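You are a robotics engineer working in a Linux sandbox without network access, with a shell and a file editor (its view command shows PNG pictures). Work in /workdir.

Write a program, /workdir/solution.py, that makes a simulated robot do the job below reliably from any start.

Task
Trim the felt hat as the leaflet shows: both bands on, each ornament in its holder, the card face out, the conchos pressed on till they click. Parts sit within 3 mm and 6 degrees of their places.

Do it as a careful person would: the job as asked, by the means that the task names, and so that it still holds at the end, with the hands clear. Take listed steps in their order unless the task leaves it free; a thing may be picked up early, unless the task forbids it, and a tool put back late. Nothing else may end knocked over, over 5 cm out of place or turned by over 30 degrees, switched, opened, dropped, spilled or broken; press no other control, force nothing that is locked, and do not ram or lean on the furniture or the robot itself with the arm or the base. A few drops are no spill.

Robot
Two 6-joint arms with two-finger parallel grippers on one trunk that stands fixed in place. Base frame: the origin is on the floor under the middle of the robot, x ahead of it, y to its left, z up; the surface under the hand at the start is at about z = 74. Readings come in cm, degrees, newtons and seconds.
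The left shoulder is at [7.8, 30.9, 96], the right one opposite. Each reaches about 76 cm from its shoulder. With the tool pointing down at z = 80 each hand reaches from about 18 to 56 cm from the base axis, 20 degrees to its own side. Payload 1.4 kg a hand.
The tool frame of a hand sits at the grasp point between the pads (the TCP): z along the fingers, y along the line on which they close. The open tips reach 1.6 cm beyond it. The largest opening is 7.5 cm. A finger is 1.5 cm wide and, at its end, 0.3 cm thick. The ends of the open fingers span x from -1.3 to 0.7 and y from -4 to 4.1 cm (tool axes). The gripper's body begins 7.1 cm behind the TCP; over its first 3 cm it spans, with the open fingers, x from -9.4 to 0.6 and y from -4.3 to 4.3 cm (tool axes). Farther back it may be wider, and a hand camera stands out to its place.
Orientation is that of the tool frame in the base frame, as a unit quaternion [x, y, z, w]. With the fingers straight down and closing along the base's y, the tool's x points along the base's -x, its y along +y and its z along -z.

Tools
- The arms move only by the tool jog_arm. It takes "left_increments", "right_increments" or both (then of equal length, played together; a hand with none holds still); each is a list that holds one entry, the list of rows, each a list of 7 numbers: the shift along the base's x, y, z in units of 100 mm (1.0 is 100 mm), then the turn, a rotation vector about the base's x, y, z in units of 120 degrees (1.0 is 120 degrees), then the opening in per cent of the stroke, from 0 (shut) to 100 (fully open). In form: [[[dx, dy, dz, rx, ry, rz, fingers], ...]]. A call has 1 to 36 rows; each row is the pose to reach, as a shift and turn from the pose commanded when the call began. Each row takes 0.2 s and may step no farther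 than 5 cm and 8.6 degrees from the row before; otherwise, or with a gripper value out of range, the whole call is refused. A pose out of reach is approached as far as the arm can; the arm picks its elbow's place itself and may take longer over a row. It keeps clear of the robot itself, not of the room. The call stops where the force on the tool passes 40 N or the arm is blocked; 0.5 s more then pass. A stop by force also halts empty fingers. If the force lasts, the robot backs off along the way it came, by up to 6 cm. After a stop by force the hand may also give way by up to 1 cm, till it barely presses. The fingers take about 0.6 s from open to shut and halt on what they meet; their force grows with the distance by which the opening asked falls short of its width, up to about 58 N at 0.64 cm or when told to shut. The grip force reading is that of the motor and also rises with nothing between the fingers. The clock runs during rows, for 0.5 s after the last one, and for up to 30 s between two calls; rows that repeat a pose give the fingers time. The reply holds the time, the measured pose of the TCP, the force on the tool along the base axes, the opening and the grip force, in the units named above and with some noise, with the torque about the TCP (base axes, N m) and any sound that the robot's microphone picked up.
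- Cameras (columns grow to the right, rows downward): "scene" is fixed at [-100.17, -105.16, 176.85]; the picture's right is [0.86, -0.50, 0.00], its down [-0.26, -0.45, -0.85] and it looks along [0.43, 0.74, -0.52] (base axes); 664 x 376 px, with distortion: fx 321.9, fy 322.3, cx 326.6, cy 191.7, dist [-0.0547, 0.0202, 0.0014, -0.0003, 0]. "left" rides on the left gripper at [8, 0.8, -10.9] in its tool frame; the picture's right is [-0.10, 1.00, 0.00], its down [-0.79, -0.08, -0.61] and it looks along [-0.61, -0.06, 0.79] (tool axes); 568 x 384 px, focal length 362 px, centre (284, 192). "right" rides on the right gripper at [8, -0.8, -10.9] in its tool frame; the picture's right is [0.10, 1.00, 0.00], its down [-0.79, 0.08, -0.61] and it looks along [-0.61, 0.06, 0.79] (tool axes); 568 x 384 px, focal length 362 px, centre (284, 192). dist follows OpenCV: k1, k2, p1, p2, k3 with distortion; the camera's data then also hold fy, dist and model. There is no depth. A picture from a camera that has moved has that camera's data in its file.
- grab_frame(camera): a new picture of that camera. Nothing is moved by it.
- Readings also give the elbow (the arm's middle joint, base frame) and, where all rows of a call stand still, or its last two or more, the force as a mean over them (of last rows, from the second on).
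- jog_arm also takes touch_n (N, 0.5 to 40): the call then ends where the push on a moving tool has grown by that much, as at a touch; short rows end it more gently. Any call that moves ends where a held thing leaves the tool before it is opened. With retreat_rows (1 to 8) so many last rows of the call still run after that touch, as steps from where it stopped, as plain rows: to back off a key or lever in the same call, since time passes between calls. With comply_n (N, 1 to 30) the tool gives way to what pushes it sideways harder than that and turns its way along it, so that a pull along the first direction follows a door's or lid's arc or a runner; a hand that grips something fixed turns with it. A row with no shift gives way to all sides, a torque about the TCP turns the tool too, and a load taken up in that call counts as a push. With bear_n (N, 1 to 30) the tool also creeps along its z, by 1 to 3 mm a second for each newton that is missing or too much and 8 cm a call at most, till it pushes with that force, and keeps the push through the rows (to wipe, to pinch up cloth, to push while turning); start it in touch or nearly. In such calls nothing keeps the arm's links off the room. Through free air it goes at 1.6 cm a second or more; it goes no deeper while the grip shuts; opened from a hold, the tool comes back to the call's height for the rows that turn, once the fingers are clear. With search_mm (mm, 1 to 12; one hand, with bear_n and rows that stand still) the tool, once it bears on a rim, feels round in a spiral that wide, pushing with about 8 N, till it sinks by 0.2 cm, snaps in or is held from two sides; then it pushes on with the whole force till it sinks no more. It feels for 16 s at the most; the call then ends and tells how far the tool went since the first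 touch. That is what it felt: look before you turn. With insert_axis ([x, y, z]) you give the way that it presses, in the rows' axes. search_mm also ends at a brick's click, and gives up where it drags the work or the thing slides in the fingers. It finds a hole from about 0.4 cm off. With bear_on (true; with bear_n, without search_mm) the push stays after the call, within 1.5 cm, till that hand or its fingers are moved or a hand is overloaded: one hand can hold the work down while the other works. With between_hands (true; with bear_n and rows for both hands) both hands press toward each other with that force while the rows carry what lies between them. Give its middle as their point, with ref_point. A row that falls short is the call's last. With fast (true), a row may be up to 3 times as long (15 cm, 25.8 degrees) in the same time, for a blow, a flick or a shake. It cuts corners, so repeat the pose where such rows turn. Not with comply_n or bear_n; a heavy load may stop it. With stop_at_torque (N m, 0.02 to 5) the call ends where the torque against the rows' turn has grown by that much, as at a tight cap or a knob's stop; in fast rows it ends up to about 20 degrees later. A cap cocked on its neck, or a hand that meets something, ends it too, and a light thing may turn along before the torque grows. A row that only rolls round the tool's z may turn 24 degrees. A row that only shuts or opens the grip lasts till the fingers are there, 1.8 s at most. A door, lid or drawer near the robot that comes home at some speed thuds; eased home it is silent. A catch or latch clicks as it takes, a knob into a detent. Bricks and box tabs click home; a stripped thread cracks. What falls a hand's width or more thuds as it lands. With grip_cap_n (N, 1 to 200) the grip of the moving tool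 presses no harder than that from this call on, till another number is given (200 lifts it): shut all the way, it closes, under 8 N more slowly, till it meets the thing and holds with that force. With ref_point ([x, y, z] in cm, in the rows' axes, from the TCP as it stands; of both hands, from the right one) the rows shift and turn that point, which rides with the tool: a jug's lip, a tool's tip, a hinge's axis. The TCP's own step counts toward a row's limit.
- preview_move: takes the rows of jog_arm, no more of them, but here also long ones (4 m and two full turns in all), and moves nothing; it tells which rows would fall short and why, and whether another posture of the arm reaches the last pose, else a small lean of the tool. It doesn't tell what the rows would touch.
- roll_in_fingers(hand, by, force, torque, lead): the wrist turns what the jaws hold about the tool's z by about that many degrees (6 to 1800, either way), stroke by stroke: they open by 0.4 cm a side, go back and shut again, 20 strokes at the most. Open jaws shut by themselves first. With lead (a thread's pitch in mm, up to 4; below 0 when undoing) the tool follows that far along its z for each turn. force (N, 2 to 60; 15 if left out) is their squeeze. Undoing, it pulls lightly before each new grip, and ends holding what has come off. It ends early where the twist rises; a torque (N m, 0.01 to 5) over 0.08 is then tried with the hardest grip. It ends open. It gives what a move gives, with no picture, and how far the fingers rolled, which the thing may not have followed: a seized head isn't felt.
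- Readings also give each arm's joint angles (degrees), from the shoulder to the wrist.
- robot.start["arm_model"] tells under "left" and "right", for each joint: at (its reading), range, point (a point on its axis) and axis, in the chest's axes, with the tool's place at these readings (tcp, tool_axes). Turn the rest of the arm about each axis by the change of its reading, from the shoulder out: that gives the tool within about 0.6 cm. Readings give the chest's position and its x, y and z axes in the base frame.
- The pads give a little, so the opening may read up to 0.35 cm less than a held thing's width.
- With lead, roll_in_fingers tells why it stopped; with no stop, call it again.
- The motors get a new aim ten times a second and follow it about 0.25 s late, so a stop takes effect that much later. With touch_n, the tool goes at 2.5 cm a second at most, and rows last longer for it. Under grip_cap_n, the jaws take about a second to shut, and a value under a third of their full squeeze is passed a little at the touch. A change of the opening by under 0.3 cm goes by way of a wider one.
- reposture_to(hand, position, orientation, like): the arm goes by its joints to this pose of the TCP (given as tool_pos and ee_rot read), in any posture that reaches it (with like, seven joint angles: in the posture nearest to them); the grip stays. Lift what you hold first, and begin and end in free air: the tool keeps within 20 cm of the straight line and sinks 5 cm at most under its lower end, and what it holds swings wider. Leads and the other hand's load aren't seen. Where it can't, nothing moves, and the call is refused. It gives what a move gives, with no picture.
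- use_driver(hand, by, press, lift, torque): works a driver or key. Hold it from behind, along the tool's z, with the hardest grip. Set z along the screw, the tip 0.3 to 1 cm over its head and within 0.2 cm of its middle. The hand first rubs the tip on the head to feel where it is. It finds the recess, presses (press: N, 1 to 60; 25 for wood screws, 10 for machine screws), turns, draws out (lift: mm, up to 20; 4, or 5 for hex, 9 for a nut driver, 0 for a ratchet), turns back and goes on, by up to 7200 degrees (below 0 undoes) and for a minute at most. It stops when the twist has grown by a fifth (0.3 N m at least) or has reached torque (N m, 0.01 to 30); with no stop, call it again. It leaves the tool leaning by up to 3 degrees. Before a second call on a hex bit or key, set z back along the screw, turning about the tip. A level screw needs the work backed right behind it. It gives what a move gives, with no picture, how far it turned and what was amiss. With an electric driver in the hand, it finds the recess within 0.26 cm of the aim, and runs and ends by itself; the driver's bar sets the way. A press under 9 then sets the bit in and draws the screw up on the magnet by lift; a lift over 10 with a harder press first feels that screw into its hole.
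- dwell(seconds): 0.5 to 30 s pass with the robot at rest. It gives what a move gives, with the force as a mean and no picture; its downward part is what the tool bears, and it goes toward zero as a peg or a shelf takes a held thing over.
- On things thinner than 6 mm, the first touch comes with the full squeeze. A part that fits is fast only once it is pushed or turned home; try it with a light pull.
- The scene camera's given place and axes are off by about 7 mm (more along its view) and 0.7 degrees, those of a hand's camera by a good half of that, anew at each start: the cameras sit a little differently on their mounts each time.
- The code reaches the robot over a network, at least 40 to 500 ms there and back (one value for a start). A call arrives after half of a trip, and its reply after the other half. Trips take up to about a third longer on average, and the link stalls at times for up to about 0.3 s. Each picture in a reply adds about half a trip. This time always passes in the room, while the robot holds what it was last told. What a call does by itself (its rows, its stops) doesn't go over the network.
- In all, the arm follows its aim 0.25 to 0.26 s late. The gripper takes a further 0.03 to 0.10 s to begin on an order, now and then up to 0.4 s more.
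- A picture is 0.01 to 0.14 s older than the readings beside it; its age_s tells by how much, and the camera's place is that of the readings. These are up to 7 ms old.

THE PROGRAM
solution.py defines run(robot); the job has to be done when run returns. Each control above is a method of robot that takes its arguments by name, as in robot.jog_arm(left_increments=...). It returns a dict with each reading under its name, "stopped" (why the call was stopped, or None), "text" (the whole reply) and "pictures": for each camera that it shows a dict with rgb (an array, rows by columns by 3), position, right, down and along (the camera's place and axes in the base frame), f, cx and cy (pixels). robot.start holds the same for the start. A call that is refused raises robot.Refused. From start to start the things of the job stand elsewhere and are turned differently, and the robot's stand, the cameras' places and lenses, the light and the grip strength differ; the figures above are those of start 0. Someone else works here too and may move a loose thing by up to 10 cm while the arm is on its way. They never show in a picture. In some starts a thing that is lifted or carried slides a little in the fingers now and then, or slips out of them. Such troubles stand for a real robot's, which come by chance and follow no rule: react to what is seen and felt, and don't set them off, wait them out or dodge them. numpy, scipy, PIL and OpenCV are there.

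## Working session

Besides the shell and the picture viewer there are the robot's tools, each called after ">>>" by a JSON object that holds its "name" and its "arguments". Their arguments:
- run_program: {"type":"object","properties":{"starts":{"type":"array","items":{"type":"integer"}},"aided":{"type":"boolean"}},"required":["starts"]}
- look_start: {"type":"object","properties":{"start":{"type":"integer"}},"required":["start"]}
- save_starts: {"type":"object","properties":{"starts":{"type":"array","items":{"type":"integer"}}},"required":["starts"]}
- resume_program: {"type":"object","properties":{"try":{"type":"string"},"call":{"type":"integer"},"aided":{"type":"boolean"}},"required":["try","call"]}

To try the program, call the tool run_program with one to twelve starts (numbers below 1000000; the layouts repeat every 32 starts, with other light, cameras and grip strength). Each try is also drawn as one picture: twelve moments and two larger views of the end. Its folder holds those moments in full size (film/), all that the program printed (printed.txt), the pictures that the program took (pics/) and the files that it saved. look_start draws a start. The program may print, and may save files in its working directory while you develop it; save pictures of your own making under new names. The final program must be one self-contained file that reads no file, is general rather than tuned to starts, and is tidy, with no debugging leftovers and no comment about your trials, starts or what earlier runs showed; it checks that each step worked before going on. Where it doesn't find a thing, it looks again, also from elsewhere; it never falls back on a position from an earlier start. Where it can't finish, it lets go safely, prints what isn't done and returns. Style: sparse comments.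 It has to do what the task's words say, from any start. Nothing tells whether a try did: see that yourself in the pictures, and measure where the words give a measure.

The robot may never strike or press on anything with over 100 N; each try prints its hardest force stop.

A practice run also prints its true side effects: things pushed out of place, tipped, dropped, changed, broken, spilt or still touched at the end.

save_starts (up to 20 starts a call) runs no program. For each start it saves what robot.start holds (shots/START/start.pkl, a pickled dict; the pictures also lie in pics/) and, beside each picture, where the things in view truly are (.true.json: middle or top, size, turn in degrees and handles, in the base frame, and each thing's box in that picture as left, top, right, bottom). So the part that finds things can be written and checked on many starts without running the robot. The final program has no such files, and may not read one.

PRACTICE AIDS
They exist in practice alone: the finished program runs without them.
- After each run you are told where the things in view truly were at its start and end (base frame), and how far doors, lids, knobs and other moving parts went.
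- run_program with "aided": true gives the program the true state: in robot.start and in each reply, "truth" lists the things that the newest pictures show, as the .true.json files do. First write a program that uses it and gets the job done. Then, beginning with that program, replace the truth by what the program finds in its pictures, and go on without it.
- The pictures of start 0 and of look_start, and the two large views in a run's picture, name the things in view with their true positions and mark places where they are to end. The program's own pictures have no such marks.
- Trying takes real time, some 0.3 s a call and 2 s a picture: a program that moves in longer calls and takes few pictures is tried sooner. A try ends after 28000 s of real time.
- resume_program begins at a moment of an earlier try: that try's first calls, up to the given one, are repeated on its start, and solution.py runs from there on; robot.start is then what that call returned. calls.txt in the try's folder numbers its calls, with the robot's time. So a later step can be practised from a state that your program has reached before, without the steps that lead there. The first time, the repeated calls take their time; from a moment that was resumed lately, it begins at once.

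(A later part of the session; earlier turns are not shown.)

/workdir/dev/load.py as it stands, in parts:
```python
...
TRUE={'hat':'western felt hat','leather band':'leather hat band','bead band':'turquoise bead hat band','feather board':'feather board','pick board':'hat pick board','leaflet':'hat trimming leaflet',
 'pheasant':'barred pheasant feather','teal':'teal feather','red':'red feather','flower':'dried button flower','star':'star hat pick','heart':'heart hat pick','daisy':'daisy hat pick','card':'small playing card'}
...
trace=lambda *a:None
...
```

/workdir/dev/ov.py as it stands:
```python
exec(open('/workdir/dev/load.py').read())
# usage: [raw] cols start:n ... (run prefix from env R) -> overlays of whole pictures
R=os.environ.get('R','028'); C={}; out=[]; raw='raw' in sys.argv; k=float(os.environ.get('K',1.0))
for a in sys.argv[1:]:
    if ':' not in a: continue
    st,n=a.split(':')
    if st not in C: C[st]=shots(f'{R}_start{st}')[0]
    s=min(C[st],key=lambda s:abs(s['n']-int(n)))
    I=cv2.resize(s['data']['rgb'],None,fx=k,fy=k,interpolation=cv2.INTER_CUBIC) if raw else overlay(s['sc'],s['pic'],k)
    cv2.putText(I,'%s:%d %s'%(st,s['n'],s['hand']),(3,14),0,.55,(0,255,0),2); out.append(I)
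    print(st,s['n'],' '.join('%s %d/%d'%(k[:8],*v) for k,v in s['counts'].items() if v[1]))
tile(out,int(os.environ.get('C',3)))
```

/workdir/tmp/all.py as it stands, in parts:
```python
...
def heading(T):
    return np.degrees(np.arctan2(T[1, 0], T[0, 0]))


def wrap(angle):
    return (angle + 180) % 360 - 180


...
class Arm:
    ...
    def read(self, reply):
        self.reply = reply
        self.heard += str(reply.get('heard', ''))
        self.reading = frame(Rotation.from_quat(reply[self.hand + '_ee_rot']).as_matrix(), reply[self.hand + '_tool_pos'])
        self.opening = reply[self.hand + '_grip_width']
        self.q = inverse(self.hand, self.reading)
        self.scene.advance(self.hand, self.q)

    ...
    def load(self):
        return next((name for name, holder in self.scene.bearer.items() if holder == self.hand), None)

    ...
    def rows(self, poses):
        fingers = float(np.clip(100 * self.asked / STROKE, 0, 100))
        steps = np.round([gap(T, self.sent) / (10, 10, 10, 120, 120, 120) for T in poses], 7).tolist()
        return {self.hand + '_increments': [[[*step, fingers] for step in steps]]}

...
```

View /workdir/tmp/a.png

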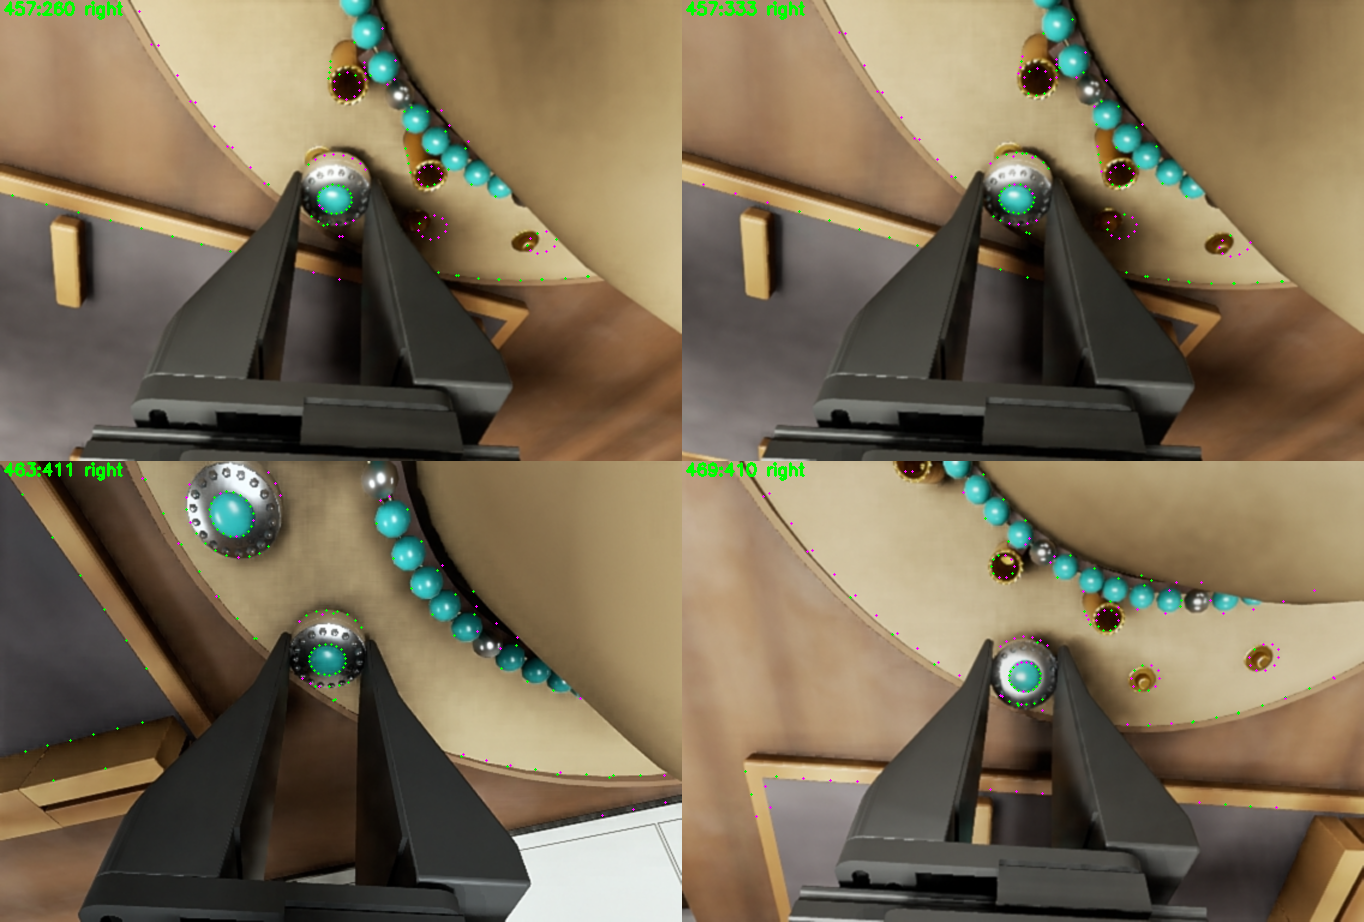

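```bash
cd /workdir; cat dev/src/35_scene.py; sed -n 85,100p dev/src/20_models.py; cat dev/load.py
```

```text
MOUNT = {'left': shift(8.0, 0.79, -10.87) @ turn('z', 95.58) @ turn('x', -37.74),
         'right': shift(8.02, -0.78, -10.96) @ turn('z', 84.44) @ turn('x', -37.77)}
PLAY = np.array([0.15, 0.18, 0.15, 0.25, 0.35, 0.25])
FINGER_TIP = np.array([(0.8, 0.16, 1.2), (0.8, -0.1, 1.2), (-0.4, -0.15, 1), (-3.5, 0, -2.5), (0.8, 0.62, -1.5)])
FINGER_ROOT = np.array([(0.8, 0.62, -1.5), (0.8, 0, -1.5), (-3.5, 0, -2.5), (-8, 0.3, -7), (0.8, 2.6, -6.3)])
LYING = (1.0, 1.0, 0.02, 0.05, 0.05, 5)


class Scene:
    """What is known of the arms and the things. A pose is kept in the frame of the hand or thing that bears it."""

    def __init__(self):
        self.value, self.slot, self.cov = {}, {}, np.zeros((0, 0))
        self.bearer, self.joints = {}, {}
        for hand in HANDS:
            self.assume((hand, 'offset'), np.zeros(6), (0.7, 0.7, 1, 1.8, 1.8, 2.4))
            self.assume((hand, 'play'), np.zeros(6), PLAY)
            self.assume((hand, 'stand'), np.eye(4), (9, 9, 9, 0.1, 0.1, 0.1), BASE[hand])
            self.assume((hand, 'mount'), MOUNT[hand], (0.22, 0.25, 0.45, 0.25, 0.25, 0.25))

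    def copy(self):
        other = Scene.__new__(Scene)
        other.__dict__ = {key: value.copy() for key, value in self.__dict__.items()}
        return other

    def adopt(self, other):
        self.__dict__ = other.__dict__

    def assume(self, key, value, spread, pivot=(0, 0, 0)):
        if key not in self.slot:
            self.slot[key] = slice(len(self.cov), len(self.cov) + 6)
            self.cov = np.pad(self.cov, (0, 6))
        self.value[key] = value
        self.cov[self.slot[key]] = self.cov[:, self.slot[key]] = 0
        self.doubt(key, spread, pivot)

    def doubt(self, key, spread, pivot=(0, 0, 0)):
        root = np.eye(6)
        root[:3, 3:] = np.radians(np.cross(pivot, np.eye(3))).T
        self.cov[self.slot[key], self.slot[key]] += (root * np.square(spread)) @ root.T

    def put(self, name, pose, spread=LYING, bearer=None, pivot=(0, 0, 0)):
        self.assume(name, pose, spread, pivot)
        self.bearer[name] = bearer

    def hand_over(self, name, bearer, spread):
        """Give a thing to another bearer without losing what is known of its place."""
        keys = self.chain(name) + self.chain(bearer)
        pose = inv(self[bearer]) @ self[name]
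        A = self.sensitivity(keys, lambda: inv(self[name]) @ self[bearer])
        slot = self.slot[name]
        self.cov[slot] = A @ self.cov
        self.cov[:, slot] = self.cov @ A.T
        self.value[name], self.bearer[name] = pose, bearer
        self.doubt(name, spread)

    def forget(self, name):
        self.bearer.pop(name, None)

    def __contains__(self, name):
        return name in self.bearer

    def __getitem__(self, name):
        if name in HANDS:
            return self.links(name, self.joints[name])[-1]
        return self[self.bearer[name]] @ self.value[name] if name else np.eye(4)

    def chain(self, name):
        if name in HANDS:
            return [(name, 'stand'), (name, 'offset'), (name, 'play')]
        return [name] + self.chain(self.bearer[name]) if name in self else []

    def error(self, hand):
        return self.value[hand, 'offset'] + self.value[hand, 'play']

    def links(self, hand, q):
        """Where the arm's links truly are at these joint readings."""
        return self.value[hand, 'stand'] @ links(hand, q + self.error(hand))

    def camera(self, hand):
        return self[hand] @ self.value[hand, 'mount']

    def advance(self, hand, q):
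        """The part of the joints' error that depends on posture fades as the arm moves."""
        keep = np.exp(-np.abs(q - self.joints.get(hand, q)).max() / 25 - 0.03)
        play = self.slot[hand, 'play']
        self.joints[hand] = q
        self.value[hand, 'play'] = keep * self.value[hand, 'play']
        self.cov[play] *= keep
        self.cov[:, play] *= keep
        self.doubt((hand, 'play'), PLAY * np.sqrt(1 - keep ** 2))

    def trust_start(self, hand):
        """In the posture in which an arm starts, its fingertips are where they are read; only their direction is off."""
        A = self.sensitivity(self.chain(hand), lambda: inv(self[hand]))[:3]
        self.cov -= self.cov @ A.T @ np.linalg.solve(A @ self.cov @ A.T + 0.2 ** 2 * np.eye(3), A @ self.cov)

    def step(self, key, d):
        value = self.value[key]
        self.value[key] = value @ screw(d) if value.ndim == 2 else value + d

    def distance(self, P, skip=(), within=4, held=False, berth=0.7):
        """Signed distance to the room and the things, with or without those in the hands; true only up to within."""
        d = np.minimum(P[..., 2] - TABLE, robot_solid(P) - berth)
        for name, bearer in self.bearer.items():
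            if (held or bearer not in HANDS) and name not in skip:
                kind, Q = KINDS[name], carry(inv(self[name]), P)
                near = ((Q - kind.middle) ** 2).sum(-1) < (kind.extent + within) ** 2
                if near.any():
                    d[near] = np.minimum(d[near], kind.solid(Q[near]))
        return d

    def clear_line(self, eye, target, skip=(), margin=0.1):
        return self.distance(target + unit(eye - target) * np.geomspace(0.6, 14, 24)[:, None], skip).min() > margin

    def eye(self, name, hand):
        return self.value[hand, 'mount'] if name == 'fingers' else inv(self[name]) @ self.camera(hand)

    def sensitivity(self, keys, view):
        """How the state moves a thing, in its own frame, relative to the pose that view() gives in that frame."""
        before, A = view(), np.zeros((6, len(self.cov)))
        for key in set(keys):
            value = self.value[key]
            for k in range(6):
                self.step(key, np.eye(6)[k] * 1e-4)
                T = before @ inv(view())
                A[:, self.slot[key].start + k] = 1e4 * np.r_[T[:3, 3], np.degrees([T[2, 1], T[0, 2], T[1, 0]])]
                self.value[key] = value
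        return A

    def seen_motion(self, name, hand):
        return self.sensitivity(self.chain(name) + self.chain(hand) + [(hand, 'mount')], lambda: self.eye(name, hand))

    def free_pixels(self, picture):
        if picture.free is None:
            mask = np.ones(picture.size[::-1], np.uint8)
            mask[300:] = mask[:2] = mask[:, :2] = mask[:, -2:] = 0
            for side, part in itertools.product((1, -1), (FINGER_TIP, FINGER_ROOT)):
                Q = carry(inv(self.value[picture.hand, 'mount']), (part + (0, picture.opening / 2, 0)) * (1, side, 1))
                cv2.fillConvexPoly(mask, cv2.convexHull(picture.project(Q).astype(np.int32)), 0)
            picture.free = cv2.erode(mask, np.ones((7, 7), np.uint8)) > 0
        return picture.free

    def in_view(self, name, picture, eye):
        if name == 'fingers':
            return finger_edges(picture.opening)
        edges = KINDS[name].edges
        ray = unit(eye[:3, 3] - edges[:, :3])
        seen = picture.look_up(self.free_pixels(picture), picture.project(carry(inv(eye), edges[:, :3])))
        seen &= faces(edges, ray) & (np.abs((ray * edges[:, 3:6]).sum(1)) < 0.985)
        edges, ray = edges[seen], ray[seen]
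        P = edges[:, :3] + edges[:, 18:19] * unit(np.cross(edges[:, 3:6], ray))
        P = P[:, None] + ray[:, None] * np.geomspace(0.35, 16, 22)[:, None]
        others = self.distance(carry(self.camera(picture.hand) @ inv(eye), P), [name], 0, True)
        return edges[np.minimum(others, KINDS[name].solid(P)).min(1, initial=1) > -0.08]

    def track(self, name, picture):
        """Fit a thing to a picture. Returns how many of its edge points were found, and how many should show."""
        hand = picture.hand
        self.advance(hand, picture.q)
        start = self.eye(name, hand)
        edges = self.in_view(name, picture, start)
        if len(edges) < 8:
            return 0, 0
        A = self.seen_motion(name, hand)
        S = A @ self.cov @ A.T + 1e-8 * np.eye(6)
        u, normal, J = sight(edges, start, picture)
        blur = np.sqrt(np.einsum('mij,jk,mik->m', J, S, J).mean())
        move, reach = np.zeros(6), (6, 4, 3) if name == 'hat' else (3, 2, 2)
        if blur > 2:
            draws = np.random.default_rng(0).standard_normal((1200, 6))
            root, best, some = np.linalg.cholesky(S), np.zeros(6), slice(0, None, len(edges) // 90 + 1)
            for scale, smooth in ((1.2, 3), (0.4, 2), (0.15, 1.2)):
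                z = np.r_[[best], best + draws * scale]
                score = picture.response(edges[some], u[some] + np.einsum('mij,kj->kmi', J[some], z @ root.T), normal[some], smooth).sum(1)
                best = z[(score - 0.1 * (z * z).sum(1)).argmax()]
            move, reach = root @ best, (6, 4, *reach[-3 + (name == 'hat'):])
            edges = self.in_view(name, picture, inv(screw(move)) @ start)
            if len(edges) < 8:
                return 0, 0
        prior, trust, slop = np.linalg.inv(S), edges[:, 19] / (1 + edges[:, 19].sum() / 60), edges[:, 19] ** -0.5
        for pixels in reach:
            u, normal, J = sight(edges, inv(screw(move)) @ start, picture)
            miss, strength = picture.find_edges(edges, u, normal, pixels, 0.65 * (name == 'hat'))
            J = (J * normal[..., None]).sum(1)
            d = np.zeros(6)
            for _ in range(3):
                weight = trust * (strength > 0.08) / (1 + ((miss - J @ d) / np.maximum(pixels / 4, 0.7 * slop)) ** 2)
                information = J.T @ (J * weight[:, None])
                d = np.linalg.solve(information + prior, J.T @ (weight * miss) - prior @ move)
            move = gap(screw(move) @ screw(d), np.eye(4))
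        found = int(((strength > 0.08) & (np.abs(miss - J @ d) < 0.9 * slop)).sum())
        if found >= max(12 if blur > 2 else 6, 0.45 * len(edges)) and move @ prior @ move < 30:
            self.absorb(name, hand, inv(screw(move)) @ start, information)
            return found, len(edges)
        return 0, len(edges)

    def absorb(self, name, hand, eye, information):
        for _ in range(2):
            A = self.seen_motion(name, hand)
            gain = self.cov @ A.T
            S = A @ gain + 1e-8 * np.eye(6)
            d = gain @ np.linalg.solve(S, gap(self.eye(name, hand) @ inv(eye), np.eye(4)))
            for key, slot in self.slot.items():
                self.step(key, d[slot])
        self.cov = self.cov - gain @ np.linalg.solve(np.eye(6) + information @ S, information) @ gain.T
        self.cov = (self.cov + self.cov.T) / 2

    def watch(self, picture):
        """Fit every thing that a picture shows and no hand holds. If one does not fit, another is tried first."""
        self.advance(picture.hand, picture.q)
        worth = {name: self.in_view(name, picture, self.eye(name, picture.hand))[:, 19].sum()
                 for name, bearer in self.bearer.items() if bearer not in HANDS}
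        names, trials = sorted(filter(worth.get, worth), key=lambda name: -worth[name]), []
        for k in range(max(1, min(3, len(names)))):
            trial = self.copy()
            counts = {name: trial.track(name, picture) for name in names[k:k + 1] + names[:k] + names[k + 1:]}
            counts.update({name: trial.track(name, picture) for name, (found, expected) in counts.items() if expected and not found})
            trials.append((sum(found for found, _ in counts.values()), counts, trial))
            if all(found or expected < 12 for found, expected in counts.values()):
                break
        _, counts, trial = max(trials, key=lambda trial: trial[0])
        self.adopt(trial)
        for board in BOARDS:
            if board in counts and not counts[board][0] and counts[board][1] > 20:
                counts.update(self.regain(board, picture))
        return {name: counts.get(name, (0, 0)) for name in self.bearer}

    def regain(self, board, picture):
        """Fit a board that may have been nudged, and what stands on it."""
        trial = self.copy()
        trial.doubt(board, (0.8, 0.8, 0, 0, 0, 3))
        found, expected = trial.track(board, picture)
        if found < 0.75 * max(expected, 20):
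            return {}
        trace('regain', board, gap(trial[board], self[board]), found, expected)
        self.adopt(trial)
        return {board: (found, expected), **{name: self.track(name, picture) for name, bearer in self.bearer.items() if bearer == board}}

    def stud_marks(self, picture):
        """For each turn of the hat by whole degrees: how clearly a picture shows spots at all three studs."""
        self.advance(picture.hand, picture.q)
        eye, P = self.eye('hat', picture.hand), np.stack([*np.meshgrid(*[np.arange(-160, 161) / 10] * 2), np.full((321, 321), 0.55)], 2)
        u = picture.project(carry(inv(eye), P))
        plan = picture.look_up(picture.rgb, u).astype(np.uint8)
        odd = np.linalg.norm(np.log((plan + 20.0) / (cv2.medianBlur(plan, 23) + 20.0)), axis=2)
        odd[~picture.look_up(self.free_pixels(picture), u)] = 0
        spots = cv2.dilate(cv2.GaussianBlur(odd, (0, 0), 3.5) - 1.5 * cv2.GaussianBlur(odd, (0, 0), 9), np.ones((7, 7)))
        studs = np.array([carry(turn('z', yaw), np.c_[STUDS, [0.55] * 3]) for yaw in range(360)])
        x, y = np.moveaxis(np.rint(10 * studs[..., :2] + 160).astype(int), 2, 0)
        hidden = hat_solid(studs[:, :, None] + unit(eye[:3, 3] - studs)[:, :, None] * np.arange(2, 16)[:, None]).min(2) < 0
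        return cv2.blur(np.where(hidden, 0, spots[y, x]).min(1)[:, None], (1, 3)).ravel()

    def guesses(self, name, picture, centre, radius, yaws):
        """The poses on a grid that fit a picture best."""
        self.advance(picture.hand, picture.q)
        camera, free = self.camera(picture.hand), self.free_pixels(picture)
        edges = KINDS[name].edges
        edges = edges[np.random.default_rng(0).permutation(len(edges))[:90]]
        steps = np.arange(-radius, radius + 0.1, 0.9)
        places = np.array([(x, y, 0) for x in steps for y in steps]) + centre
        scores = []
        for yaw in yaws:
            R = turn('z', yaw)
            P = carry(R, edges[:, :3]) + places[:, None]
            T, ray = carry(R, edges[:, 3:6]), unit(camera[:3, 3] - P)
            Q = carry(inv(camera), P + edges[:, 18:19] * unit(np.cross(T, ray)))
            u = picture.project(Q)
            tangent = unit(picture.project(Q + 0.01 * T @ camera[:3, :3]) - u)
            seen = picture.look_up(free, u) & faces(edges, ray @ R[:3, :3])
            scores.append((picture.response(edges, u, tangent[..., ::-1] * (-1, 1), 3) * seen).sum(1))
        scores, best = np.array(scores), []
        for _ in range(4):
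            k, m = np.unravel_index(scores.argmax(), scores.shape)
            best.append((scores[k, m], flat(*places[m], yaws[k])))
            scores[np.ix_(np.abs(wrap(np.array(yaws) - yaws[k])) < 20, np.linalg.norm(places - places[m], axis=1) < 3)] = -9
        return best

    def locate(self, name, pictures, centre, radius, yaws, spread=LYING):
        """Search the pictures for a thing that lies at the height of centre: first for its place, then for its turn."""
        def fit(pose, k, count=None):
            trial = self.copy()
            trial.put(name, pose, spread)
            found, expected = np.sum([trial.track(name, picture) for picture in (pictures[k:] + pictures[:k])[:count]], 0)
            return 1.5 * found - 0.5 * expected, trial

        guesses = sorted(((score, pose, k) for k, picture in enumerate(pictures)
                          for score, pose in self.guesses(name, picture, centre, radius, yaws)), key=lambda guess: -guess[0])
        fits = [fit(pose, k) for _, pose, k in guesses[:8]]
        _, pose, k = guesses[np.argmax([max(merit, KINDS[name].enough) for merit, _ in fits])]
        turned = sorted((flat(*pose[:3, 3], yaw) for yaw in yaws), key=lambda T: -fit(T, k, 1)[0])
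        merit, trial = max(fits + [fit(T, k) for T in turned[:3]], key=lambda fit: fit[0])
        if merit > KINDS[name].enough:
            self.adopt(trial)
        return merit > KINDS[name].enough
    return 0.46 + 0.12 * y ** 2 + 1.15 * y ** 4 + 0.11 * y ** 8


def hat_edges():
    P = oval(15.97, 14.41, 0, 100)[0]
    P[:, 2] = curl(P[:, 1])
    T = np.roll(P, -1, 0) - np.roll(P, 1, 0)
    studs = [edge(*oval(0.56, 0.56, 0.56, 10, x, y), 'ground', 'ground') for x, y in STUDS]
    return np.vstack([edge(P, T, 'hat', 'binding', weight=0.2), *studs,
                      edge(P[::2] * (1.0044, 1.018, 1) - 0.25 * UP, T[::2], 'binding', 'table', radius=0.1, weight=0.2)])


def placed(edges, T):
    edges = edges.copy()
    edges[:, :3] = carry(T, edges[:, :3])
    for k in (3, 12, 15):
import sys,pickle,glob,time,os
_src=''.join(open(f).read() for f in sorted(glob.glob('/workdir/dev/src/[0-9]*.py'))); open('/workdir/tmp/all.py','w').write(_src); exec(compile(_src,'/workdir/tmp/all.py','exec'))
np.set_printoptions(precision=2,suppress=True,linewidth=200)
TRUE={'hat':'western felt hat','leather band':'leather hat band','bead band':'turquoise bead hat band','feather board':'feather board','pick board':'hat pick board','leaflet':'hat trimming leaflet',
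 'pheasant':'barred pheasant feather','teal':'teal feather','red':'red feather','flower':'dried button flower','star':'star hat pick','heart':'heart hat pick','daisy':'daisy hat pick','card':'small playing card'}
def readq(r,h): return inverse(h,frame(Rotation.from_quat(r[h+'_ee_rot']).as_matrix(),r[h+'_tool_pos']))
def oldlog(f,n=None):
    st,L=pickle.load(open(f,'rb')); S=[e for e in L if e['kind']=='shot'][:n]; tr={}
    for r in [st]+[e['g'] for e in S]:
        for t in r.get('truth',[]): tr[t['name'] if 'concho' not in t['name'] else ('concho',)+tuple(t['centre'])]=t
    return st,[Picture(e['h'],e['g']['pictures'][e['h']],readq(e['r'],e['h']),e['r'][e['h']+'_grip_width']) for e in S],tr
def truepose(n,tr):
    t=tr[TRUE[n]]; T=flat(*t['centre'][:2],{'leather band':74.8,'bead band':76}.get(n,74),t['yaw'])
    return T@shift(y=0.45) if n=='leather band' else T
def overlay(sc,p,k=2,names=None):
    I=cv2.resize(np.clip(p.rgb,0,255).astype(np.uint8),None,fx=k,fy=k,interpolation=cv2.INTER_CUBIC)
    for n in names or sc.bearer:
        eye=sc.eye(n,p.hand); E=sc.in_view(n,p,eye)
        if not len(E): continue
        u,nn,_=sight(E,eye,p); o,s=p.find_edges(E,u,nn,2,.65*(n=='hat'))
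        for a,ok in zip(u,(s>.1)&(abs(o)<.9)): cv2.circle(I,tuple(np.rint((a+.5)*k-.5).astype(int)),1,(0,255,0) if ok else (255,0,255),-1)
    return I
def tile(ims,cols,out='/workdir/tmp/a.png'):
    ims=list(ims); ims+=[0*ims[0]]*(-len(ims)%cols); cv2.imwrite(out,np.vstack([np.hstack(ims[i:i+cols]) for i in range(0,len(ims),cols)])[...,::-1])
import json
from PIL import Image
def shots(run):
    """the logged looks of a run: dicts with .pic (Picture), .sc (Scene without cov)"""
    L=pickle.load(open(f'/workdir/runs/{run}/log.pkl','rb'))
    grabs=[e['n'] for e in L['log'] if e['name']=='grab_frame']
    files=sorted(f for f in glob.glob(f'/workdir/runs/{run}/pics/*.png') if not os.path.basename(f).startswith('000_'))
    files.sort(key=lambda f:int(os.path.basename(f).split('_')[0])); files=dict(zip(grabs,files[-len(grabs):]))
    out=[]
    for s in L['shots']:
        f=files.get(s['n'],'/workdir/shots/0/pics/000_%s.png'%s['hand']); j=json.load(open(f[:-4]+'.json')); rgb=np.array(Image.open(f).convert('RGB'))
        k=lambda *a: next(j[x] for x in a if x in j)
        s['data']=dict(rgb=rgb,f=k('f','fx'),cx=j['cx'],cy=j['cy']); s['file']=os.path.basename(f)[:-4]
        s['pic']=Picture(s['hand'],s['data'],s['q'],s['opening']); sc=Scene(); sc.__dict__.update(s['scene']); sc.bearer=s['scene'].get('bearer',s['scene'].get('holder'))
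        if 'cov' not in s['scene']: sc.cov=np.zeros((6*len(sc.slot),)*2)
        for h in HANDS:
            if (h,'stand') not in sc.slot: sc.assume((h,'stand'),np.eye(4),(.01,)*6)
        s['sc']=sc; s['tr']={t['name']:t for t in s.get('truth') or []}; out.append(s)
    return out,L
def rectify(s,T,xr,zr,k=40,grid=True):
    """picture on the plane y=0 of frame T"""
    x,z=np.meshgrid(np.arange(xr[0],xr[1],1/k),np.arange(zr[1],zr[0],-1/k))
    u=s['pic'].project(carry(inv(s['sc'].camera(s['hand']))@T,np.stack([x,0*x,z],-1))).astype(np.float32)
    I=cv2.remap(s['data']['rgb'],u[...,0],u[...,1],cv2.INTER_CUBIC)
    if grid:
        for a in range(int(np.ceil(xr[0])),int(np.ceil(xr[1]))):
            for b in range(int(np.ceil(zr[0])),int(np.ceil(zr[1]))):
                cv2.circle(I,(int(round((a-xr[0])*k)),int(round((zr[1]-b)*k))),1,(0,255,0),-1)
        for b in range(int(np.ceil(zr[0])),int(np.ceil(zr[1]))): cv2.putText(I,str(b),(0,int((zr[1]-b)*k)+4),0,.4,(255,255,255),1)
    return I

def revive(run,n):
    """a Job as it was at call n of a run (no robot)"""
    S,L=shots(run); s=[s for s in S if s['n']<=n][-1]; k=int(run.split('start')[1])%32
    class R: start=pickle.load(open('/workdir/shots/%d/start.pkl'%(k if k!=5 else 37),'rb'))
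    job=Job(R); job.scene.adopt(s['sc'].copy()); Arm.allows=lambda *a:True
    for h,a in job.arms.items():
        a.q=job.scene.joints[h]
        a.picture=[t for t in S if t['n']<=n and t['hand']==h][-1]['pic']
    return job,S,L
trace=lambda *a:None
tc=tru=lambda *a:None
```

```bash
cd /workdir; export OMP_NUM_THREADS=1; cat > dev/hatyaw.py <<'E'
exec(open('/workdir/dev/load.py').read())
for d in sorted(glob.glob('/workdir/runs/050_*')+glob.glob('/workdir/runs/045_*')):
    L=pickle.load(open(d+'/log.pkl','rb')); T=open(d+'/trace.txt').read().splitlines()
    marks={}
    for l in T:
        n=int(l[1:].split()[0]) if l.startswith('[') else 0
        for k in ('DONE hat','release leather','DONE leather','DONE bead','DONE card','press','DONE concho 1','DONE concho 2','DONE concho 3'):
            if k in l: marks.setdefault(k,n)
    tr={}; rows={}
    for s in L['shots']:
        for t in s.get('truth') or []: tr[t['name']]=t
        v=s['scene']['value']; b=s['scene']['bearer']
        if 'hat' not in b: continue
        sl=s['scene']['slot']['hat']
        e=wrap(heading(v['hat'])-tr[TRUE['hat']]['yaw'])
        r=wrap(heading(v['leather band'])-tr[TRUE['leather band']]['yaw']+tr[TRUE['hat']]['yaw']) if b['leather band']=='hat' else 0
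        rb=wrap(2*(heading(v['bead band'])-tr[TRUE['bead band']]['yaw']+tr[TRUE['hat']]['yaw']))/2 if b['bead band']=='hat' else 0
        for k,n in marks.items():
            if s['n']<=n: rows[k]='%4.1f/%4.1f/%4.1f'%(e,r,rb)
    print(d[-12:],'presses',sum('press 0.15' in l for l in T),' '.join(rows.values()))
print(list(marks))
E
timeout 300 python3 dev/hatyaw.py; grep -h "DONE\|square\|FAILED\|release\|band " runs/050_start457/trace.txt | grep -v "look\|refit\|take" | cut -c1-200 | head -40
```

```text
045_start355 presses 5 -0.3/ 0.0/ 0.0 -0.1/ 0.0/ 0.0 -0.2/-0.1/ 0.0 -0.1/-0.2/-0.1 -0.1/-0.0/ 0.1 -0.0/-0.3/ 0.0  0.0/-0.3/-0.1  0.1/-0.1/-0.1  0.1/-0.0/-0.1
045_start361 presses 5  0.0/ 0.0/ 0.0  0.2/ 0.0/ 0.0  0.4/-0.3/ 0.0  0.0/-0.4/-0.5  0.4/-1.0/ 0.1  0.3/-0.9/-0.0 -0.6/ 0.0/ 0.9 -0.6/-0.0/-0.1 -0.5/-0.1/-0.1
045_start366 presses 3 -0.1/ 0.0/ 0.0  0.0/ 0.0/ 0.0  0.5/-0.7/ 0.0  0.4/-0.6/-0.3  0.4/-1.1/-1.2  0.3/-1.1/-1.0  0.3/-0.1/-0.0  0.4/-1.3/-1.0 -0.5/-0.1/-0.0
045_start368 presses 3 -0.7/ 0.0/ 0.0 -0.6/ 0.0/ 0.0 -0.1/-0.3/ 0.0 -0.1/-0.2/ 0.2  0.3/-0.4/-0.2  0.4/-0.4/-0.2  0.4/-0.2/-1.2  0.3/ 0.2/-1.1  0.3/ 0.1/-0.1
045_start369 presses 3  0.3/ 0.0/ 0.0  0.3/ 0.0/ 0.0 -0.2/ 0.4/ 0.0 -0.1/-0.5/ 0.4 -0.1/-0.9/-0.7  0.2/-0.7/-0.8  0.2/-0.8/-0.8  0.2/-0.7/-0.8  0.3/-0.7/-0.7
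045_start370 presses 4 -0.3/ 0.0/ 0.0 -0.2/ 0.0/ 0.0 -0.0/-0.4/ 0.0 -0.0/-0.5/ 0.9 -0.1/ 0.3/ 0.7 -0.1/ 0.3/ 0.5 -0.1/ 0.3/ 0.4 -0.1/ 0.1/ 0.4 -0.1/ 0.0/ 0.4
045_start371 presses 5 -0.2/ 0.0/ 0.0 -0.2/ 0.0/ 0.0  0.0/-0.1/ 0.0 -0.1/-0.0/ 0.5 -0.1/-0.9/-0.5 -0.0/-0.6/-0.4 -0.0/-0.5/-0.4 -0.0/-0.2/-0.3 -0.1/-0.3/-0.3
045_start373 presses 6  0.4/ 0.0/ 0.0  0.3/ 0.0/ 0.0 -0.2/ 0.2/ 0.0 -0.4/ 0.1/ 0.8 -0.2/-1.6/-2.4 -0.1/-0.6/-2.3 -0.1/ 0.4/-2.3 -0.1/-0.3/-2.4 -0.0/-0.3/-2.5
045_start375 presses 8  0.0/ 0.0/ 0.0 -0.0/ 0.0/ 0.0 -0.1/-0.1/ 0.0  0.6/-1.2/-0.6 -0.5/ 0.3/ 0.8 -0.5/ 0.2/ 0.7  0.6/-0.8/-0.3  0.5/-0.3/-0.3  0.4/-0.6/-0.4
045_start380 presses 5 -0.5/ 0.0/ 0.0 -0.5/ 0.0/ 0.0 -0.6/-0.7/ 0.0 -0.5/-0.7/-0.3 -0.3/-1.2/-0.7 -0.3/-1.0/-0.7 -0.3/-1.0/-0.7 -0.3/-0.8/-0.6 -0.4/-0.4/-0.6
045_start382 presses 4 -0.5/ 0.0/ 0.0 -0.5/ 0.0/ 0.0 -0.7/-0.2/ 0.0 -0.8/-0.2/ 0.2 -0.7/-0.8/-1.0 -0.6/-0.6/-1.1 -0.5/-0.7/-1.1 -0.5/-0.5/-1.1 -0.6/ 0.1/-1.0
045_start383 presses 4 -0.2/ 0.0/ 0.0 -0.3/ 0.0/ 0.0 -0.4/-0.8/ 0.0  0.1/-0.7/-0.4 -0.8/-0.6/-0.6 -0.8/-0.4/-0.1 -0.7/-0.4/-0.1 -0.6/-0.2/-0.0 -0.6/-0.4/-0.0
050_start450 presses 7 -0.1/ 0.0/ 0.0 -0.2/ 0.0/ 0.0  0.1/-0.3/ 0.0  0.1/-0.2/ 0.2  0.1/-1.0/-1.0  0.2/-0.5/-0.9  0.3/-0.5/-0.9  0.3/-0.4/-0.8  0.3/-0.4/-0.8
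050_start451 presses 7 -0.3/ 0.0/ 0.0  0.2/ 0.0/ 0.0 -0.1/-0.6/ 0.0 -0.0/-0.6/ 0.4  0.1/-0.3/ 0.1  0.2/-0.5/-0.1  0.2/-0.4/-0.1  0.3/-0.9/-0.1  0.4/-0.8/-0.0
050_start456 presses 10 -0.1/ 0.0/ 0.0 -0.1/ 0.0/ 0.0 -0.2/ 0.2/ 0.0 -0.3/ 0.2/-0.1 -0.3/-0.1/-0.5 -0.3/-0.2/-0.5 -0.3/-0.2/ 0.5 -0.4/ 0.1/-0.4 -0.4/ 0.0/ 0.6
050_start457 presses 75  0.4/ 0.0/ 0.0  0.5/ 0.0/ 0.0  5.0/-4.6/ 0.0  4.0/-4.1/-4.0  4.0/-4.2/-3.0  3.8/-3.6/-3.0  0.9/-0.3/-2.7  0.5/-0.3/-2.7  0.3/-0.2/-2.7
050_start458 presses 9 -0.3/ 0.0/ 0.0 -0.2/ 0.0/ 0.0 -0.1/ 0.0/ 0.0  0.3/-0.2/ 0.1  0.3/-0.1/-0.8  0.3/-0.3/-1.0  0.3/-0.3/-1.0 -0.6/ 0.0/-0.1 -0.6/-0.1/ 0.0
050_start459 presses 3 -0.4/ 0.0/ 0.0 -0.3/ 0.0/ 0.0 -0.1/-0.5/ 0.0 -0.4/-0.4/-0.3 -0.4/ 0.2/-0.6 -0.3/ 0.3/-0.7 -0.2/-0.7/-0.7 -0.2/-0.6/-0.7 -0.2/-0.5/-0.7
050_start463 presses 13  0.2/ 0.0/ 0.0  0.3/ 0.0/ 0.0  0.4/-0.3/ 0.0  0.5/-0.4/-0.5  0.5/-1.4/-0.7  0.6/-1.4/-0.8  0.6/-1.4/-0.9 -0.3/ 0.1/ 0.2  0.1/ 0.0/-0.7
050_start469 presses 12  0.0/ 0.0/ 0.0 -0.0/ 0.0/ 0.0  0.0/-0.6/ 0.0  0.0/ 0.4/ 0.3  0.0/-1.3/-1.8  0.3/-1.1/-1.7 -0.4/-0.2/-0.5 -0.4/-0.3/-0.4 -0.2/-0.3/-0.3
050_start470 presses 7 -0.1/ 0.0/ 0.0  0.0/ 0.0/ 0.0  0.2/ 0.2/ 0.0  0.2/ 0.3/ 0.7  0.0/-0.6/-0.3  0.1/-0.2/-0.3  0.1/-0.3/-0.3  0.3/-0.2/-0.3  0.3/ 0.1/-0.2
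050_start474 presses 6  0.0/ 0.0/ 0.0  0.1/ 0.0/ 0.0  0.1/-0.5/ 0.0  0.0/-0.5/ 0.1 -0.2/ 0.2/ 0.5 -0.1/ 0.4/ 0.3  0.0/ 0.4/-0.8  0.2/ 0.4/-0.8  0.2/-0.8/-0.7
050_start475 presses 3 -0.2/ 0.0/ 0.0 -0.3/ 0.0/ 0.0  0.1/-0.3/ 0.0  0.1/-0.3/-0.9  0.0/ 0.2/ 0.0  0.1/-0.2/-0.1 -0.8/ 0.8/ 0.8 -0.7/-0.3/ 0.6 -0.9/ 0.9/ 1.4
050_start477 presses 6  0.1/ 0.0/ 0.0  0.1/ 0.0/ 0.0  0.2/-0.4/ 0.0  0.2/-0.2/ 0.4  0.2/-0.8/-0.3 -0.0/-0.6/-0.2 -0.0/-0.6/-0.2  0.1/-0.1/-0.2  0.2/-0.3/-0.3
['DONE hat', 'release leather', 'DONE leather', 'DONE bead', 'DONE card', 'press', 'DONE concho 1', 'DONE concho 2', 'DONE concho 3']
[8 18s] found leather band [27.37 24.15 74.76] -82.47 | ((27.00 24.20 76.20) -83.00 0 (74.80 77.60))
[21 70s] found bead band [ 27.79 -41.16  76.13] -89.51 | ((27.90 -40.70 76.00) -90.00 0 (75.60 76.40))
[25 105s] DONE survey
[27 130s] DONE hat | ((39.30 -9.60 79.60) -88.00 0 (74.00 85.20))
[27 130s] plan leather band right [4.18 7.52 3.01] -17.26 32.50 (2.41 1.41) | ((27.00 24.20 76.20) -83.00 0 (74.80 77.60))
[41 150s] grip leather band 0.31 [-0.26  0.02 -0.18  0.04  0.04  0.05] | ((27.10 24.40 76.20) -84.00 0 (74.80 77.60))
[57 178s] release leather band 4.80 [-0.11  0.28  4.51 -0.28 -0.    0.21] | ((38.70 -10.70 80.60) -85.00 1 (79.00 82.30))
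[66 193s] band leather band [-0.15  0.05 -0.31 -0.37  0.52 -0.58] | ((37.40 -10.80 75.90) -90.00 0 (74.50 77.30))
[66 193s] FAILED leather band the leather band is not seated | ((37.40 -10.80 75.90) -90.00 0 (74.50 77.30))
[71 200s] band leather band [-0.09 -0.01  0.02  0.34 -0.   -0.61] | ((37.40 -10.80 75.90) -90.00 0 (74.50 77.30))
[73 203s] DONE leather band | ((37.40 -10.80 75.90) -90.00 0 (74.50 77.30))
[73 203s] plan bead band right [9.44 2.76 0.88] -69.36 5.00 (0.76) | ((27.90 -40.70 76.00) -90.00 0 (75.60 76.40))
[83 218s] grip bead band 0.69 [-0.09 -0.16 -0.13  0.6  -0.29  0.23] | ((28.20 -40.50 76.10) -92.00 1 (75.60 76.70))
[94 236s] release bead band 6.40 [ 0.35  0.05  2.81 -0.51 -0.23  0.59] | ((38.00 -11.00 80.50) -89.00 0 (80.10 80.90))
[103 251s] band bead band [-0.01  0.06 -0.03 -0.78 -0.22  2.04] | ((37.90 -10.60 77.70) -88.00 0 (77.30 78.10))
[105 253s] DONE bead band | ((37.90 -10.60 77.70) -88.00 0 (77.30 78.10))
[124 306s] DONE sweep
[155 393s] DONE hat | ((41.30 -11.60 79.60) -95.00 0 (74.00 85.20))
[198 442s] release card [ 0.11  0.07  0.29 -0.15 -1.22 -0.4 ] | [ 0.56 -9.34  3.4 ] 0.00 3 74.80
[203 452s] DONE card | [ 0.46 -9.34  3.3 ] 0.00 0 74.80
[339 612s] FAILED concho 1 a concho does not click on
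[470 746s] FAILED concho 1 a concho does not click on
[579 859s] FAILED concho 1 a concho does not click on
[701 987s] FAILED concho 1 a concho does not click on
[832 1121s] FAILED concho 1 a concho does not click on
[997 1329s] FAILED concho 2 a concho does not click on
[1108 1447s] FAILED concho 2 a concho does not click on
[1214 1557s] FAILED concho 2 a concho does not click on
[1266 1626s] DONE concho 2
[1399 1775s] DONE concho 3
[1441 1842s] DONE concho 1
[1481 1892s] release star [-0.04 -0.01  0.15 -1.43 -1.1  -0.11] | [ 5.93 -7.85  4.4 ] 7.00 2 75.00
[1486 1902s] DONE star | [ 5.93 -7.75  4.2 ] 7.00 2 74.80
[1523 1947s] release heart [ 0.04 -0.12  0.08 -1.34 -0.13  0.27] | [ 8.89 -5.5   4.  ] 12.00 1 74.80
[1528 1956s] DONE heart | [ 8.69 -5.5   4.  ] 13.00 5 74.70
[1562 2000s] release daisy [-0.01 -0.1   0.37 -1.16 -0.26  0.15] | [10.57 -2.18  4.5 ] 19.00 1 75.10
[1567 2009s] DONE daisy | [10.44 -2.47  4.1 ] 18.00 3 74.70
[1567 2009s] DONE hat | ((41.50 -11.40 79.60) -94.00 0 (74.00 85.20))
[1609 2067s] release flower [ 0.03  0.02  0.28 -0.7   0.48 -0.25] | [-3.65 -8.92  5.8 ] -5.00 1 74.80
[1614 2075s] DONE flower | [-3.45 -8.81  5.8 ] -5.00 5 74.70
```

```bash
cd /workdir; export OMP_NUM_THREADS=1; cat > tmp/q.py <<'E'
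import pickle
L=pickle.load(open('/workdir/runs/050_start457/log.pkl','rb'))
for e in L['log'][26:66]:
    tr={t['name']:t for t in e['r'].get('truth') or []}
    print(e['n'],e['name'],e['r'].get('right_tool_pos'),e['r'].get('right_wrist_force'),[(n[:7],tr[n]['centre'],tr[n]['yaw']) for n in ('western felt hat','leather hat band') if n in tr])
E
python3 tmp/q.py;  R=050 C=3 K=0.8 python3 dev/ov.py 457:30 457:32 457:43 457:46 457:49 457:66
```

```text
27 grab_frame None None [('western', [39.3, -9.6, 79.6], -88.0), ('leather', [27.0, 24.2, 76.2], -83.0)]
28 jog_arm [39.49, -24.12, 89.11] [-0.7, 0.2, 2.4] [('western', [39.3, -9.6, 79.6], -88.0), ('leather', [27.0, 24.2, 76.2], -83.0)]
29 jog_arm [35.05, 22.08, 82.57] [-4.7, -8.7, 0.3] [('western', [39.3, -9.6, 79.6], -88.0), ('leather', [27.0, 24.2, 76.2], -83.0)]
30 grab_frame None None [('western', [39.3, -9.6, 79.6], -88.0), ('leather', [27.0, 24.2, 76.2], -83.0)]
31 jog_arm [34.93, 22.5, 81.2] [1.1, 2.7, 1.3] [('western', [39.3, -9.6, 79.6], -88.0), ('leather', [27.0, 24.2, 76.2], -83.0)]
32 grab_frame None None [('western', [39.3, -9.6, 79.6], -88.0), ('leather', [27.0, 24.2, 76.2], -83.0)]
33 jog_arm [35.11, 22.76, 79.32] [0.3, 1.0, 2.3] [('western', [39.3, -9.6, 79.6], -88.0), ('leather', [27.0, 24.2, 76.2], -83.0)]
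34 jog_arm [35.12, 22.55, 78.91] [2.6, 5.6, -0.3] [('western', [39.3, -9.6, 79.6], -88.0), ('leather', [27.0, 24.2, 76.2], -83.0)]
35 jog_arm [35.07, 22.58, 78.93] [0.6, -1.2, 0.1] [('western', [39.3, -9.6, 79.6], -88.0), ('leather', [27.0, 24.2, 76.2], -83.0)]
36 grab_frame None None [('western', [39.3, -9.6, 79.6], -88.0), ('leather', [27.0, 24.2, 76.2], -83.0)]
37 jog_arm [35.13, 22.53, 78.85] [0.0, -0.5, 1.4] [('western', [39.3, -9.6, 79.6], -88.0), ('leather', [27.0, 24.2, 76.2], -83.0)]
38 jog_arm [35.06, 22.48, 78.88] [-1.9, -0.7, -1.1] [('western', [39.3, -9.6, 79.6], -88.0), ('leather', [27.0, 24.2, 76.2], -83.0)]
39 jog_arm [35.12, 22.36, 78.57] [3.1, 5.9, -0.6] [('western', [39.3, -9.6, 79.6], -88.0), ('leather', [27.0, 24.2, 76.2], -83.0)]
40 jog_arm [35.11, 22.31, 78.37] [-0.2, -0.1, -0.5] [('western', [39.3, -9.6, 79.6], -88.0), ('leather', [27.1, 24.4, 76.2], -84.0)]
41 jog_arm [35.06, 22.34, 78.37] [-0.2, 0.4, -0.5] [('western', [39.3, -9.6, 79.6], -88.0), ('leather', [27.1, 24.4, 76.2], -84.0)]
42 jog_arm [35.05, 22.11, 81.92] [0.0, 0.4, -4.0] [('western', [39.3, -9.6, 79.6], -88.0), ('leather', [26.9, 24.2, 79.6], -84.0)]
43 grab_frame None None [('western', [39.3, -9.6, 79.6], -88.0), ('leather', [26.9, 24.2, 79.6], -84.0)]
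44 jog_arm [47.29, -12.71, 91.57] [-6.9, -0.8, -2.4] [('western', [39.3, -9.6, 79.6], -88.0), ('leather', [38.8, -9.8, 89.3], -84.0)]
45 jog_arm [47.1, -13.95, 90.72] [-6.1, -0.6, -1.4] [('western', [39.3, -9.6, 79.6], -88.0), ('leather', [38.6, -10.9, 88.8], -85.0)]
46 grab_frame None None [('western', [39.3, -9.6, 79.6], -88.0), ('leather', [38.6, -10.9, 88.8], -85.0)]
47 jog_arm [46.98, -13.64, 89.94] [0.7, -0.6, 2.9] [('western', [39.3, -9.6, 79.6], -88.0), ('leather', [38.6, -10.7, 88.0], -86.0)]
48 jog_arm [46.92, -13.87, 89.84] [0.5, -1.0, -0.7] [('western', [39.3, -9.6, 79.6], -88.0), ('leather', [38.5, -10.9, 87.8], -86.0)]
49 grab_frame None None [('western', [39.3, -9.6, 79.6], -88.0), ('leather', [38.5, -10.9, 87.8], -86.0)]
50 jog_arm [46.84, -13.78, 87.27] [0.8, 0.2, 1.2] [('western', [39.3, -9.6, 79.6], -88.0), ('leather', [38.4, -10.9, 85.3], -85.0)]
51 grab_frame None None [('western', [39.3, -9.6, 79.6], -88.0), ('leather', [38.4, -10.9, 85.3], -85.0)]
52 jog_arm [47.24, -13.56, 83.86] [0.3, -0.1, 3.0] [('western', [39.3, -9.6, 79.6], -88.0), ('leather', [38.8, -10.5, 81.9], -85.0)]
53 jog_arm [47.22, -13.56, 83.91] [-1.5, 0.5, -0.3] [('western', [39.3, -9.6, 79.6], -88.0), ('leather', [38.8, -10.5, 81.9], -85.0)]
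54 jog_arm [47.17, -13.51, 83.84] [-2.2, -0.4, 0.5] [('western', [39.3, -9.6, 79.6], -88.0), ('leather', [38.7, -10.5, 81.9], -85.0)]
55 grab_frame None None [('western', [39.3, -9.6, 79.6], -88.0), ('leather', [38.7, -10.5, 81.9], -85.0)]
56 jog_arm [47.14, -13.66, 82.42] [-4.8, -0.7, 3.1] [('western', [39.2, -9.9, 79.6], -87.0), ('leather', [38.7, -10.7, 80.6], -85.0)]
57 jog_arm [47.12, -13.59, 82.48] [-0.6, 0.5, -0.6] [('western', [39.2, -9.9, 79.6], -87.0), ('leather', [38.7, -10.7, 80.6], -85.0)]
58 jog_arm [47.34, -13.69, 82.55] [-0.1, 1.2, -0.7] [('western', [39.1, -9.9, 79.6], -88.0), ('leather', [38.8, -10.5, 79.8], -84.0)]
59 jog_arm [46.18, -15.19, 84.11] [5.3, 2.1, -2.9] [('western', [38.5, -10.7, 80.1], -92.0), ('leather', [38.1, -11.3, 80.4], -89.0)]
60 jog_arm [46.3, -15.28, 84.19] [4.2, 0.8, -2.7] [('western', [38.1, -10.6, 79.9], -93.0), ('leather', [37.6, -11.1, 79.7], -89.0)]
61 jog_arm [46.19, -15.42, 90.25] [-0.4, 0.8, -3.4] [('western', [38.0, -10.7, 79.6], -94.0), ('leather', [37.4, -10.8, 75.9], -90.0)]
62 jog_arm [25.41, -8.74, 89.61] [3.1, 2.2, 0.5] [('western', [38.0, -10.7, 79.6], -94.0), ('leather', [37.4, -10.8, 75.9], -90.0)]
63 jog_arm [25.29, -8.84, 89.54] [3.4, 3.2, 0.0] [('western', [38.0, -10.7, 79.6], -94.0), ('leather', [37.4, -10.8, 75.9], -90.0)]
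64 grab_frame None None [('western', [38.0, -10.7, 79.6], -94.0), ('leather', [37.4, -10.8, 75.9], -90.0)]
65 jog_arm [26.43, -16.73, 86.47] [2.9, 2.3, -0.1] [('western', [38.0, -10.7, 79.6], -94.0), ('leather', [37.4, -10.8, 75.9], -90.0)]
66 grab_frame None None [('western', [38.0, -10.7, 79.6], -94.0), ('leather', [37.4, -10.8, 75.9], -90.0)]
457 30 feather  39/55 red 21/26 pheasant 30/48 flower 13/14 leather  51/82
457 32 feather  42/54 red 16/18 pheasant 27/40 flower 0/10 leather  51/77
457 43 feather  55/67 red 43/47 pheasant 31/44 flower 12/12
457 46 feather  49/56 pheasant 0/19 flower 0/21 teal 0/28 hat 13/19 leaflet 17/22
457 49 feather  0/55 red 0/11 pheasant 0/14 flower 0/22 teal 0/21 hat 14/21 leaflet 18/32
457 66 feather  12/12 leather  89/146 hat 63/107 leaflet 0/16
```

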